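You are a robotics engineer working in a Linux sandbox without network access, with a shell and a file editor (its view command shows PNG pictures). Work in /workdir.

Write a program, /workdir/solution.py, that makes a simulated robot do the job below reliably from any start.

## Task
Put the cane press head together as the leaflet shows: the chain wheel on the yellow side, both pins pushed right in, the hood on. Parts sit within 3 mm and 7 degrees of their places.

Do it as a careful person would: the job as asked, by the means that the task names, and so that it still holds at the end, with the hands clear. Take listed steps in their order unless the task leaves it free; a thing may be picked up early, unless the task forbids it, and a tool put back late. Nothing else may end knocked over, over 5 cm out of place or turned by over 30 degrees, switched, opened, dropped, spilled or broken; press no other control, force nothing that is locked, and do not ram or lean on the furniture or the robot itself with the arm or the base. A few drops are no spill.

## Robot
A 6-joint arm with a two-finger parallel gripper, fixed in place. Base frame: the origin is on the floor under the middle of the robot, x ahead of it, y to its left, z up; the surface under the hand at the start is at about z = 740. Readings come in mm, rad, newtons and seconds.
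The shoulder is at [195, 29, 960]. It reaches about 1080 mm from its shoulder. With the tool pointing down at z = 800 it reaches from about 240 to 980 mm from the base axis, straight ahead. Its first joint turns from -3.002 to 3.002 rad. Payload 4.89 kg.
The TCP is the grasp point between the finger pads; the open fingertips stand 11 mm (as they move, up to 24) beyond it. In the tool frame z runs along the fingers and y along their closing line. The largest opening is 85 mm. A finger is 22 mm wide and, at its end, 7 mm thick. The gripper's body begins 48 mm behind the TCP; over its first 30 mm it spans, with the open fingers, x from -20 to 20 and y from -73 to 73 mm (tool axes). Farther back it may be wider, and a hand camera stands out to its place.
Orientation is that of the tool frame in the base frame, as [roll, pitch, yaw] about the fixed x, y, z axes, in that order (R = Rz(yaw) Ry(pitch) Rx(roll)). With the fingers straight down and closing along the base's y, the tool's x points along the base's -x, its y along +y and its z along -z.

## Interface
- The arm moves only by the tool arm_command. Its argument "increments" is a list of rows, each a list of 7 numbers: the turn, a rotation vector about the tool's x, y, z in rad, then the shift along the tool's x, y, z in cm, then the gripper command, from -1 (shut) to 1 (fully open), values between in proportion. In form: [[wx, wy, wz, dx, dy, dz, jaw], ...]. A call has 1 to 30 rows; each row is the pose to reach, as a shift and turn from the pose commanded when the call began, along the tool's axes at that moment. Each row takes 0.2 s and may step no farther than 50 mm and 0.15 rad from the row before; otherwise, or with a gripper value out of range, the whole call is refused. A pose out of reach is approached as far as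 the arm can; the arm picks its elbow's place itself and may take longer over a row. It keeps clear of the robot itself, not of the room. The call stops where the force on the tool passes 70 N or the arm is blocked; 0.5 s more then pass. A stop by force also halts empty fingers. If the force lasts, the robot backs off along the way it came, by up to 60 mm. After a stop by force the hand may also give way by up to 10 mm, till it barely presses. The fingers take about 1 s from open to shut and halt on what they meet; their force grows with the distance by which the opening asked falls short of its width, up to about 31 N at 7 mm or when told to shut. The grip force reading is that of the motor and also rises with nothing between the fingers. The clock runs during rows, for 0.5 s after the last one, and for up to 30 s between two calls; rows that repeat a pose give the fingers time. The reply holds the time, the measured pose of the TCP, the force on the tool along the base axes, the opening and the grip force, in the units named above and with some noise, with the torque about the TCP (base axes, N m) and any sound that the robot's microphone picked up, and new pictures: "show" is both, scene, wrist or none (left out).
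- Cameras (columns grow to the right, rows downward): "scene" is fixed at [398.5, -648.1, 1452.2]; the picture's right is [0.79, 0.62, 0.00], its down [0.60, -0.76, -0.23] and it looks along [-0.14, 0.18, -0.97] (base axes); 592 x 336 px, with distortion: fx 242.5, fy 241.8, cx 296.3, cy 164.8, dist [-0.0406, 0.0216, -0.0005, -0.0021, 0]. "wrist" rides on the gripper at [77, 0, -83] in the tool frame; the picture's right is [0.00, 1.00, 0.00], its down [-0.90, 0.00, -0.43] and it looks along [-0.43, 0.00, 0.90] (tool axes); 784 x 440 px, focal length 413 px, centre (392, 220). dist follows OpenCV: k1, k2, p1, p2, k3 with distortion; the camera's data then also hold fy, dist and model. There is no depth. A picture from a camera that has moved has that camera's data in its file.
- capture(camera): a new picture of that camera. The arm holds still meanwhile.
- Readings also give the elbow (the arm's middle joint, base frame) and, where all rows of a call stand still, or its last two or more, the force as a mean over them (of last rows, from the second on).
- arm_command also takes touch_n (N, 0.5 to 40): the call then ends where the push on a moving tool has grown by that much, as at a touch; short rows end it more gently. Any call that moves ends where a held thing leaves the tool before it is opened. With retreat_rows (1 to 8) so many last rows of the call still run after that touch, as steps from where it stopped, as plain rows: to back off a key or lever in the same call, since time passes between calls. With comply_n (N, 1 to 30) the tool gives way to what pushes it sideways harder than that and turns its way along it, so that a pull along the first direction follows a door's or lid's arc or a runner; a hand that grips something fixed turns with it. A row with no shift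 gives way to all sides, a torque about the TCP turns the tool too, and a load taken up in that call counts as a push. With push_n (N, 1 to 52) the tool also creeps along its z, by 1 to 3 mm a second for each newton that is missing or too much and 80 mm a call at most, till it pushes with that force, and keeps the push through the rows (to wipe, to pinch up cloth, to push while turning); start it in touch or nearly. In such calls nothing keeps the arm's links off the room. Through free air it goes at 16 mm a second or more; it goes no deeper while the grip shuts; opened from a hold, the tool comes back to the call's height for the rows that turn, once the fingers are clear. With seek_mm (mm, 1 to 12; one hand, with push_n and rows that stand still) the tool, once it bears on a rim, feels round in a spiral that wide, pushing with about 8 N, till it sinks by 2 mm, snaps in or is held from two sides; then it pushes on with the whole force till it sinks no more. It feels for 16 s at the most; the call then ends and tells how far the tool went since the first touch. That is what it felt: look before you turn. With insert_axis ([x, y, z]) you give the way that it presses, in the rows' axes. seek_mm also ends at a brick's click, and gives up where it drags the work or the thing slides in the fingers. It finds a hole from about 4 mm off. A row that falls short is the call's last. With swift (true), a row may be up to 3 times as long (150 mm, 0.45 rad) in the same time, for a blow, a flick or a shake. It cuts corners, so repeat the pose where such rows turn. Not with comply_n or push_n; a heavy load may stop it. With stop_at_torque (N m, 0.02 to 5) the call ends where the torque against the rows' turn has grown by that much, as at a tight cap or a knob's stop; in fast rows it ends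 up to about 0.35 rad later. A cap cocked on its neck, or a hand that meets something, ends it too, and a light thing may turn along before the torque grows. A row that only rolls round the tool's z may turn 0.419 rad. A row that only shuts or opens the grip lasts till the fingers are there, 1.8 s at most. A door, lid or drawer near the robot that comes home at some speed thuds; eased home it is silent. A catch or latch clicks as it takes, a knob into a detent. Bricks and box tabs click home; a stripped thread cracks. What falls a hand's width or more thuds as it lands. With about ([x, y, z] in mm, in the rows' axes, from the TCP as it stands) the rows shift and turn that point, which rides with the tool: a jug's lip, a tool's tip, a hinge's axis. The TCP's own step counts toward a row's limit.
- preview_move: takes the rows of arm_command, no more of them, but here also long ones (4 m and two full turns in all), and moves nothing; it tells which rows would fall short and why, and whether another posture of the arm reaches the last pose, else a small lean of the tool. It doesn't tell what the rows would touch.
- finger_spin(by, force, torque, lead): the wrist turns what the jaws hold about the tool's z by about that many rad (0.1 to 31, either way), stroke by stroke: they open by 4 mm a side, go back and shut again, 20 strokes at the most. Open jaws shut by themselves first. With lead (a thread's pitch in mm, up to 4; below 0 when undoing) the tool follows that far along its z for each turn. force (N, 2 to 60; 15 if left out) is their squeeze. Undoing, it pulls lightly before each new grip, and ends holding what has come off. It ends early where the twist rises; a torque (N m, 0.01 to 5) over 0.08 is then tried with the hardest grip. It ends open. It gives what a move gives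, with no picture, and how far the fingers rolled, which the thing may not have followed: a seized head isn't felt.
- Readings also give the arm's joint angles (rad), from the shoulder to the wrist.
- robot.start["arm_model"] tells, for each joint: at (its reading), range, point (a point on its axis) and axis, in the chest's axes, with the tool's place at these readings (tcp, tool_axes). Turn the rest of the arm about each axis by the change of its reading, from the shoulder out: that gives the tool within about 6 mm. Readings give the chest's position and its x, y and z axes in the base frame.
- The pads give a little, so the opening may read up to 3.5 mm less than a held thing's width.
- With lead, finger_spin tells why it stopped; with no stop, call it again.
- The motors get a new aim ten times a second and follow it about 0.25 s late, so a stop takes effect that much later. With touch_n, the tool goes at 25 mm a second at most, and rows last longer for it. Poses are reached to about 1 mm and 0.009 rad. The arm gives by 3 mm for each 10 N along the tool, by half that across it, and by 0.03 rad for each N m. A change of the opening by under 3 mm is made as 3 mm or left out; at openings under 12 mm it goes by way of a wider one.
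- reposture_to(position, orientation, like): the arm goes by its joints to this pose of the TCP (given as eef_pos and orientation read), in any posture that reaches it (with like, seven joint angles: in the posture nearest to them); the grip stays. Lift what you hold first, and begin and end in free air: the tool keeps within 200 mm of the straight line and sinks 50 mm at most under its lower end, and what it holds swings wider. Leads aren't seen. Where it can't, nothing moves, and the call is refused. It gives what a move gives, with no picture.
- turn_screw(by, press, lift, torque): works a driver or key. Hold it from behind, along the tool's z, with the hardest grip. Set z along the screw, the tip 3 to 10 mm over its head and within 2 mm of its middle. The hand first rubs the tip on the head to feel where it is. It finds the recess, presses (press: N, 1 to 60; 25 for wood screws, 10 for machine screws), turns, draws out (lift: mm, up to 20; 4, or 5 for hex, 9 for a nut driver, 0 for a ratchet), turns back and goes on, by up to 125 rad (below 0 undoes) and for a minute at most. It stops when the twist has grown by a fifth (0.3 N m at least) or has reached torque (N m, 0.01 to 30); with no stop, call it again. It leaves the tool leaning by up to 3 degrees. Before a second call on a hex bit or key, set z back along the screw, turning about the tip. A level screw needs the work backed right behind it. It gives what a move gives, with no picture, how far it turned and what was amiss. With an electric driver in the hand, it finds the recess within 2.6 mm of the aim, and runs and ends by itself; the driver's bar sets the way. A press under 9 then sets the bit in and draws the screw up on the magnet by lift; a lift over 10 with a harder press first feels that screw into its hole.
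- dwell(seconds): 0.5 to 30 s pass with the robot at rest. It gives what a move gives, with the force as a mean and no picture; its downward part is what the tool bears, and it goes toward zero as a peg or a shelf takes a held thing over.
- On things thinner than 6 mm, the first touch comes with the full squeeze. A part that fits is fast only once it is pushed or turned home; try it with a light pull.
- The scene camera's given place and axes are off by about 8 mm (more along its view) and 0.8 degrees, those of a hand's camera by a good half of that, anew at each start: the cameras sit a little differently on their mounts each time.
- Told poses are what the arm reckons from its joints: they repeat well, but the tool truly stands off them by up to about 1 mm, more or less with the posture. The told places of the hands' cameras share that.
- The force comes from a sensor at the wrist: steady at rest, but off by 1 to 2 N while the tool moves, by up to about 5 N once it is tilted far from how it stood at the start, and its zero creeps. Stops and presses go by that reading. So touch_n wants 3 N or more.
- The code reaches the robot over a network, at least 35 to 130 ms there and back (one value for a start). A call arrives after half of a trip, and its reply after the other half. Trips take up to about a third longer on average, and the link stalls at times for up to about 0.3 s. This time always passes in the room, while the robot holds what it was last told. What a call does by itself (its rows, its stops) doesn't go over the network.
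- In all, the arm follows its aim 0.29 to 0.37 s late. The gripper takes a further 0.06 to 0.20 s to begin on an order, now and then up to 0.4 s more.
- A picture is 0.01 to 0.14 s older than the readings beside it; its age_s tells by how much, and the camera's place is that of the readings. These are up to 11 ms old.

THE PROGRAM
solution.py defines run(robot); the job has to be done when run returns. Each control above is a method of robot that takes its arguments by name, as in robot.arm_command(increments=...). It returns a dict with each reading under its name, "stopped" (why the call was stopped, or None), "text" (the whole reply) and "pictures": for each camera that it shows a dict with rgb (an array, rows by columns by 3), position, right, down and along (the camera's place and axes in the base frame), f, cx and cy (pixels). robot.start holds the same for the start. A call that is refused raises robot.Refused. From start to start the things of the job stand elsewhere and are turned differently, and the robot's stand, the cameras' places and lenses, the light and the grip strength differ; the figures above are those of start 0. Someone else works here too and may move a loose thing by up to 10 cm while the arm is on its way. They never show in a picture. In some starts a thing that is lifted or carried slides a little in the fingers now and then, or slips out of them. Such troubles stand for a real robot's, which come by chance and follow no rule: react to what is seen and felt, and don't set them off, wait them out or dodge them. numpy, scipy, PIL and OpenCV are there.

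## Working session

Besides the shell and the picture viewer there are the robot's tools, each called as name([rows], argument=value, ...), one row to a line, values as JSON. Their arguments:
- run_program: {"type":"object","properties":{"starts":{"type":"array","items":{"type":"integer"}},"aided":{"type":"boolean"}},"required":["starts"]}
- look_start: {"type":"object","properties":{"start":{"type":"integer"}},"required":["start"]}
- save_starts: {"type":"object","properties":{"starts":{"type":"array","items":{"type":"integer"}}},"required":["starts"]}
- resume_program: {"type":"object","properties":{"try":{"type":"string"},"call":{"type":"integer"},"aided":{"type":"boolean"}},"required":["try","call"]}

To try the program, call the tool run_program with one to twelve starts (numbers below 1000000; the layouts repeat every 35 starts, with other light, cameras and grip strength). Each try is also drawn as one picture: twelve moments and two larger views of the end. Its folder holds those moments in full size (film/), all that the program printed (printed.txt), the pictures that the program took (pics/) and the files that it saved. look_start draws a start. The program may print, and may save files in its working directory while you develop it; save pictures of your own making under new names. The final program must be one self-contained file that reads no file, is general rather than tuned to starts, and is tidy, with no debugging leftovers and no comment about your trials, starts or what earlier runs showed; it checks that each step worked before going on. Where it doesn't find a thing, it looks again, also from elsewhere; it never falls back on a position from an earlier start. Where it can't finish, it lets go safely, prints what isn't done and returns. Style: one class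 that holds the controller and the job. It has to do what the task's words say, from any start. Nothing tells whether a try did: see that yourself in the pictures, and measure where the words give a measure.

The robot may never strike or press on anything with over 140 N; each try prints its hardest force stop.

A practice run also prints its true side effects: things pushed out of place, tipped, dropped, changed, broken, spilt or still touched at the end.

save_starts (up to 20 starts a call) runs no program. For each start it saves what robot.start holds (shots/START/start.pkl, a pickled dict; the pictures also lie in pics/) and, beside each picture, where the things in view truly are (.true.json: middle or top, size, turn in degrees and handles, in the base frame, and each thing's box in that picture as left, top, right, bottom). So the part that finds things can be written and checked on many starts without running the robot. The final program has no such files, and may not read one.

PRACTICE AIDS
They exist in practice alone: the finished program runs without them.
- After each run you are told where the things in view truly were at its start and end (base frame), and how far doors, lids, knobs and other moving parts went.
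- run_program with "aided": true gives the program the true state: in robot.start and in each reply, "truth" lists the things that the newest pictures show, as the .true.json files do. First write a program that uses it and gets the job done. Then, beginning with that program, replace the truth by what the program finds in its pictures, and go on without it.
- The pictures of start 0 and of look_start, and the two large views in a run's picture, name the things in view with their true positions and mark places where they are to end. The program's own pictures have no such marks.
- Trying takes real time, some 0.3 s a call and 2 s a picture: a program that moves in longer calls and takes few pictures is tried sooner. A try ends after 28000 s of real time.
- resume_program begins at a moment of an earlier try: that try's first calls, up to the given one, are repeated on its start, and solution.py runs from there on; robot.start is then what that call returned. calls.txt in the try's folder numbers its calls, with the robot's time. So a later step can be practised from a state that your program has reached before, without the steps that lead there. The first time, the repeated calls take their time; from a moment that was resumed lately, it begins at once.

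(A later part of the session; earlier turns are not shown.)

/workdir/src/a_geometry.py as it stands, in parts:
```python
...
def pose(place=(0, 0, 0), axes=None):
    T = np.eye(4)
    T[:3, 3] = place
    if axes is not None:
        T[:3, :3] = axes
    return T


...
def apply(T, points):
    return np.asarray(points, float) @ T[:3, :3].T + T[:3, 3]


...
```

View /workdir/tmp/a.png

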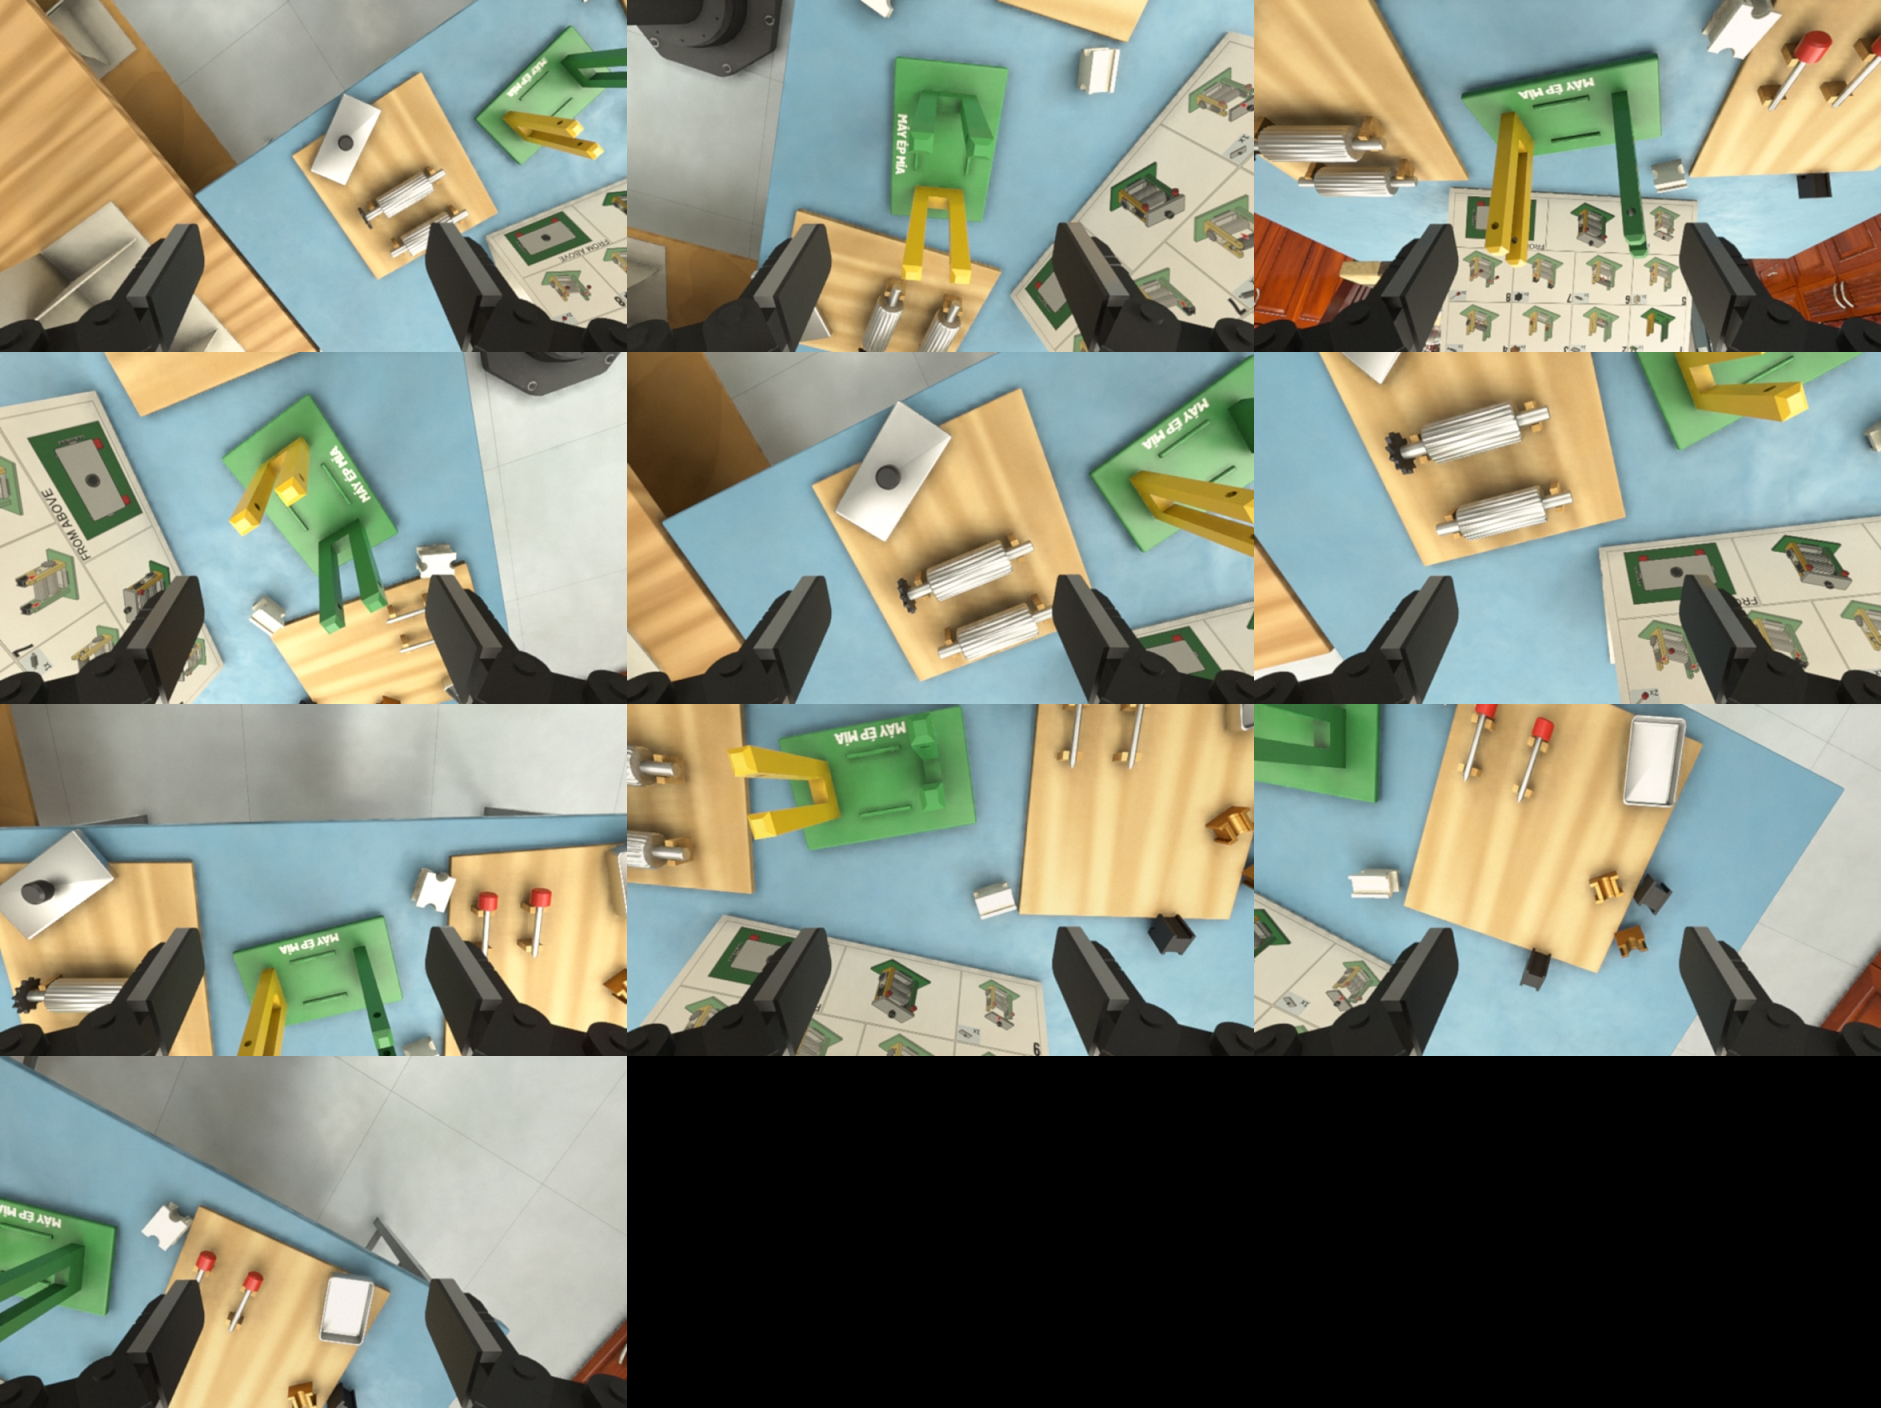

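```bash
cd /workdir && cat > tmp/wb.py <<'E'
import pickle,sys,glob,cv2,numpy as np
for s in [3,4,9,13,15,21,24,25,27,28,30,34]:
    d=pickle.load(open(f'runs/010_start{s}/log.pkl','rb'))
    out=[]
    for p in [d['start']['pictures']['wrist']]+[e['pic'] for e in d['log'][:5]]:
        l=np.log(cv2.GaussianBlur(p['rgb'].astype(np.float32),(0,0),1)+4)
        u=l[...,0]-l[...,1]; v=l[...,2]-l[...,1]
        m=(v-u>0.28)&(v>-0.05)&(l[...,1]>4.2)
        out.append('%.2f %.2f %.2f %3d|'%(m.mean(),np.median(u[m]),np.median(v[m]),np.exp(np.median(l[...,1][m]))) if m.any() else 'none')
    print(s,*out)
print([ (t['name'],t['size'],t.get('tilt')) for e in d['log'] for t in e['truth'] if 'leaf' in t['name']][:1])
E
python tmp/wb.py; cat tmp/tab.py | head -20
```

```text
3 0.25 -0.34 0.17 126| 0.29 -0.34 0.17 123| 0.31 -0.34 0.18 118| 0.29 -0.32 0.17 128| 0.37 -0.33 0.17 135| 0.27 -0.33 0.17 132|
4 0.38 -0.28 0.11 148| 0.38 -0.30 0.12 141| 0.29 -0.31 0.12 125| 0.27 -0.29 0.11 135| 0.37 -0.29 0.11 135| 0.22 -0.30 0.11 131|
9 0.34 -0.29 0.10 176| 0.33 -0.31 0.11 159| 0.38 -0.33 0.11 145| 0.29 -0.28 0.10 158| 0.35 -0.32 0.11 155| 0.33 -0.32 0.11 153|
13 0.22 -0.27 0.11 145| 0.36 -0.28 0.11 169| 0.32 -0.29 0.11 158| 0.27 -0.25 0.10 166| 0.37 -0.28 0.11 158| 0.33 -0.28 0.11 142|
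15 0.07 -0.28 0.17 165| 0.15 -0.28 0.17 185| 0.31 -0.33 0.18 147| 0.29 -0.29 0.17 171| 0.38 -0.31 0.18 157| 0.27 -0.30 0.17 161|
21 0.19 -0.32 0.18 154| 0.35 -0.33 0.18 155| 0.31 -0.34 0.19 147| 0.26 -0.32 0.18 145| 0.40 -0.33 0.18 143| 0.28 -0.32 0.18 139|
24 0.61 -0.21 0.10 149| 0.58 -0.44 0.21 138| 0.40 -0.46 0.22 136| 0.29 -0.41 0.20 142| 0.45 -0.44 0.21 127| 0.42 -0.45 0.22 133|
25 0.11 -0.25 0.10 190| 0.20 -0.26 0.11 178| 0.28 -0.29 0.11 154| 0.20 -0.24 0.09 172| 0.29 -0.27 0.11 166| 0.37 -0.26 0.11 170|
27 0.26 -0.32 0.16 129| 0.32 -0.33 0.16 133| 0.24 -0.35 0.17 116| 0.27 -0.33 0.16 122| 0.32 -0.33 0.16 126| 0.24 -0.33 0.16 120|
28 0.31 -0.31 0.09 148| 0.31 -0.32 0.09 142| 0.31 -0.31 0.09 153| 0.24 -0.29 0.08 150| 0.37 -0.31 0.09 160| 0.27 -0.31 0.09 148|
30 0.28 -0.33 0.16 136| 0.30 -0.33 0.16 154| 0.29 -0.35 0.16 136| 0.25 -0.32 0.15 136| 0.35 -0.34 0.16 144| 0.28 -0.33 0.16 143|
34 0.13 -0.24 0.06 193| 0.11 -0.23 0.06 188| 0.24 -0.24 0.06 178| 0.05 -0.23 0.06 173| 0.17 -0.24 0.06 183| 0.19 -0.24 0.06 183|
[('cane press head leaflet', [420.0, 193.0, 265.0], 0)]
import json,pickle,numpy as np
for s in range(35):
    d=pickle.load(open(f'shots/{s}/start.pkl','rb'))
    T=json.load(open(f'shots/{s}/pics/000_scene.true.json'))['things']
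    T2=json.load(open(f'shots/{s}/pics/000_wrist.true.json'))['things']
    if len(T2)>len(T): T=T2
    f=[t for t in T if t['name']=='cane press frame'][0]
    a=np.radians(f['yaw']); R=np.array([[np.cos(a),-np.sin(a)],[np.sin(a),np.cos(a)]])
    sh=d['arm_model']['point'][0]
    print(s,len(T),'frame',f['centre'],f['yaw'],f['size'],'eef',d['eef_pos'],'chest',d['chest position'],sh, 'f',d['pictures']['wrist']['f'], 'dist' in d['pictures']['wrist'])
    out=''
    for t in T:
        if t is f: continue
        p=R.T@(np.array(t['centre'][:2])-f['centre'][:2])
        nm=''.join(w[:2] for w in t['name'].split())
        out+=f" {nm}({p[0]:.0f},{p[1]:.0f},{t['foot_top_z'][0]-f['foot_top_z'][0]:.0f}|{(t['yaw']-f['yaw']+180)%360-180:.0f}{'' if t['tilt'] in (0,) else ' t'+str(t['tilt'])})"
    print('   ',out)
```

```bash
cd /workdir && cat > src/c_pictures.py <<'E'


# ------------------------------------------------------------------------------------------- pictures

def told_camera(picture):
    axes = np.c_[picture["right"], picture["down"], picture["along"]]
    return pose(picture["position"], Rotation.from_matrix(axes).as_matrix())


def pixels(view, points):
    return view.centre + view.f * points[..., :2] / np.maximum(points[..., 2:], 1.0)


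def sample(image, uv):
    return cv2.remap(image, uv.astype(np.float32), None, cv2.INTER_LINEAR)


def outline(view, points):
    """The picture's polygon for a convex piece given in camera axes, in sixteenths of a pixel."""
    front = points[:, 2] > 10
    if not front.all():
        a, b = points[front][:, None], points[~front][None]
        points = np.vstack([points[front], (a + (b - a) * (a[..., 2:] - 10) / (a[..., 2:] - b[..., 2:])).reshape(-1, 3)])
    return cv2.convexHull((16 * pixels(view, points)).astype(np.int32)) if len(points) else np.full((1, 1, 2), -99)


def draw(view, pieces, M, margin=0):
    """The mask of convex pieces that stand at M in camera axes."""
    mask = np.zeros(view.rgb.shape[:2], np.uint8)
    for piece in pieces:
        cv2.fillConvexPoly(mask, outline(view, apply(M, piece)).astype(np.int32), 1, shift=4)
    return cv2.dilate(mask, np.ones((2 * margin + 1,) * 2, np.uint8)) > 0


def sum_inside(image, polygon):
    low = np.maximum(polygon.min((0, 1)) // 16, 0)
    high = np.maximum(polygon.max((0, 1)) // 16 + 2, 0)
    crop = image[low[1]:high[1], low[0]:high[0]]
    if not crop.size:
        return 0.0
    mask = cv2.fillConvexPoly(np.zeros(crop.shape, np.uint8), (polygon - 16 * low).astype(np.int32), 1, shift=4)
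    return cv2.mean(crop, mask)[0] * cv2.countNonZero(mask)


def colour_masks(rgb, table_tint):
    """How well each pixel matches each colour, from -1 to 1. The table serves as the colour reference."""
    log = np.log(cv2.GaussianBlur(rgb, (0, 0), 0.8) + 4)
    u = log[..., 0] - log[..., 1] - table_tint[0] + TABLE_TINT[0]
    v = log[..., 2] - log[..., 1] - table_tint[1] + TABLE_TINT[1]
    on_table = np.hypot(u - TABLE_TINT[0], v - TABLE_TINT[1]) < 0.1
    light = log[..., 1] - (np.percentile(log[..., 1][on_table], 60) if on_table.mean() > 0.02 else 5.0)

    def every(*margins):
        return np.clip(np.minimum.reduce(margins), -1, 1).astype(np.float32)

    grey = np.minimum.reduce([(u + 0.15) / 0.05, (0.15 - u) / 0.05, (v + 0.24) / 0.05, (0.16 - v) / 0.05])
    return dict(
        table=every((-0.17 - u) / 0.05, (v - 0.03) / 0.05),
        wood=every((u - 0.07) / 0.04, (0.4 - u) / 0.1, (-0.17 - v) / 0.05, (v + 0.7) / 0.1, (light + 0.6) / 0.2),
        green=every((-0.15 - u) / 0.08, (-0.12 - v) / 0.08),
        yellow=every((u + 0.1) / 0.1, (0.45 - u) / 0.1, (-0.65 - v) / 0.15, (-1.8 * u - 0.3 - v) / 0.15),
        red=every((u - 0.45) / 0.12, (v + 0.45) / 0.12),
        bronze=every((u - 0.05) / 0.05, (-0.42 - v + 0.25 * np.minimum(-light, 0.4)) / 0.1, (v + 2.5 * u - 1.6) / -0.2),
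        pale=every(grey, (light + 0.62) / 0.15),
        dark=every((u + 0.24) / 0.06, (0.22 - u) / 0.06, (v + 0.3) / 0.08, (-0.42 - light) / 0.15))


def find_edges(view, uv, normal, reach):
    """Offset along each normal to the best edge within reach (pixels), and how clear that edge is (0 to 1)."""
    s = np.arange(-reach - 1, reach + 1.01, 0.5)
    line = uv[:, None] + normal[:, None] * s[:, None]
    along = normal[:, None, ::-1] * (1, -1)
    profile = sum(sample(view.smooth, line + k * along) for k in (-1.2, 0, 1.2)) / 3
    slope = np.linalg.norm(profile[:, 2:] - profile[:, :-2], axis=2)
    before, here, after = slope[:, :-2], slope[:, 1:-1], slope[:, 2:]
    clear = np.clip((here - 1.2) / (0.07 * profile[:, 2:-2].mean(2) + 2), 0, 4) * ((here >= before) & (here >= after))
    k = np.arange(len(uv)), (np.sqrt(clear) * np.exp(-(s[2:-2] / reach) ** 2)).argmax(1)
    fraction = (before[k] - after[k]) / np.minimum(before[k] - 2 * here[k] + after[k], -1e-6)
    return s[2:-2][k[1]] + 0.25 * np.clip(fraction, -1, 1), np.minimum(clear[k], 1)
E
cat > tmp/m1.py <<'E'
import pickle,sys
TABLE_TINT=(-0.29,0.15)
for f in ['a_geometry','b_models','c_pictures']: exec(open(f'src/{f}.py').read())
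rows=[]
for s,i in [(34,8),(24,8),(3,4),(25,9),(28,8)]:
    d=pickle.load(open(f'runs/010_start{s}/log.pkl','rb'))
    l=np.log(cv2.GaussianBlur(d['log'][3]['pic']['rgb'].astype(np.float32),(0,0),1)+4)
    u=l[...,0]-l[...,1]; v=l[...,2]-l[...,1]; m=(v-u>0.2)&(v>-0.05)&(l[...,1]>4.2); t=(np.median(u[m]),np.median(v[m]))
    rgb=d['log'][i]['pic']['rgb']; M=colour_masks(rgb.astype(np.float32),t)
    col=dict(table=(120,60,0),wood=(80,140,140),green=(0,200,0),yellow=(0,255,255),red=(0,0,255),bronze=(0,100,255),pale=(255,255,255),dark=(255,0,255))
    o=np.zeros(rgb.shape,np.float32)
    for k in col:
        a=((M[k]+1)/2)[...,None]; o=o*(1-a)+a*col[k]
    rows.append(np.hstack([rgb[...,::-1],o.astype(np.uint8)]))
cv2.imwrite('tmp/a.png',np.vstack(rows))
E
python tmp/m1.py
```

```text
(no output)
```

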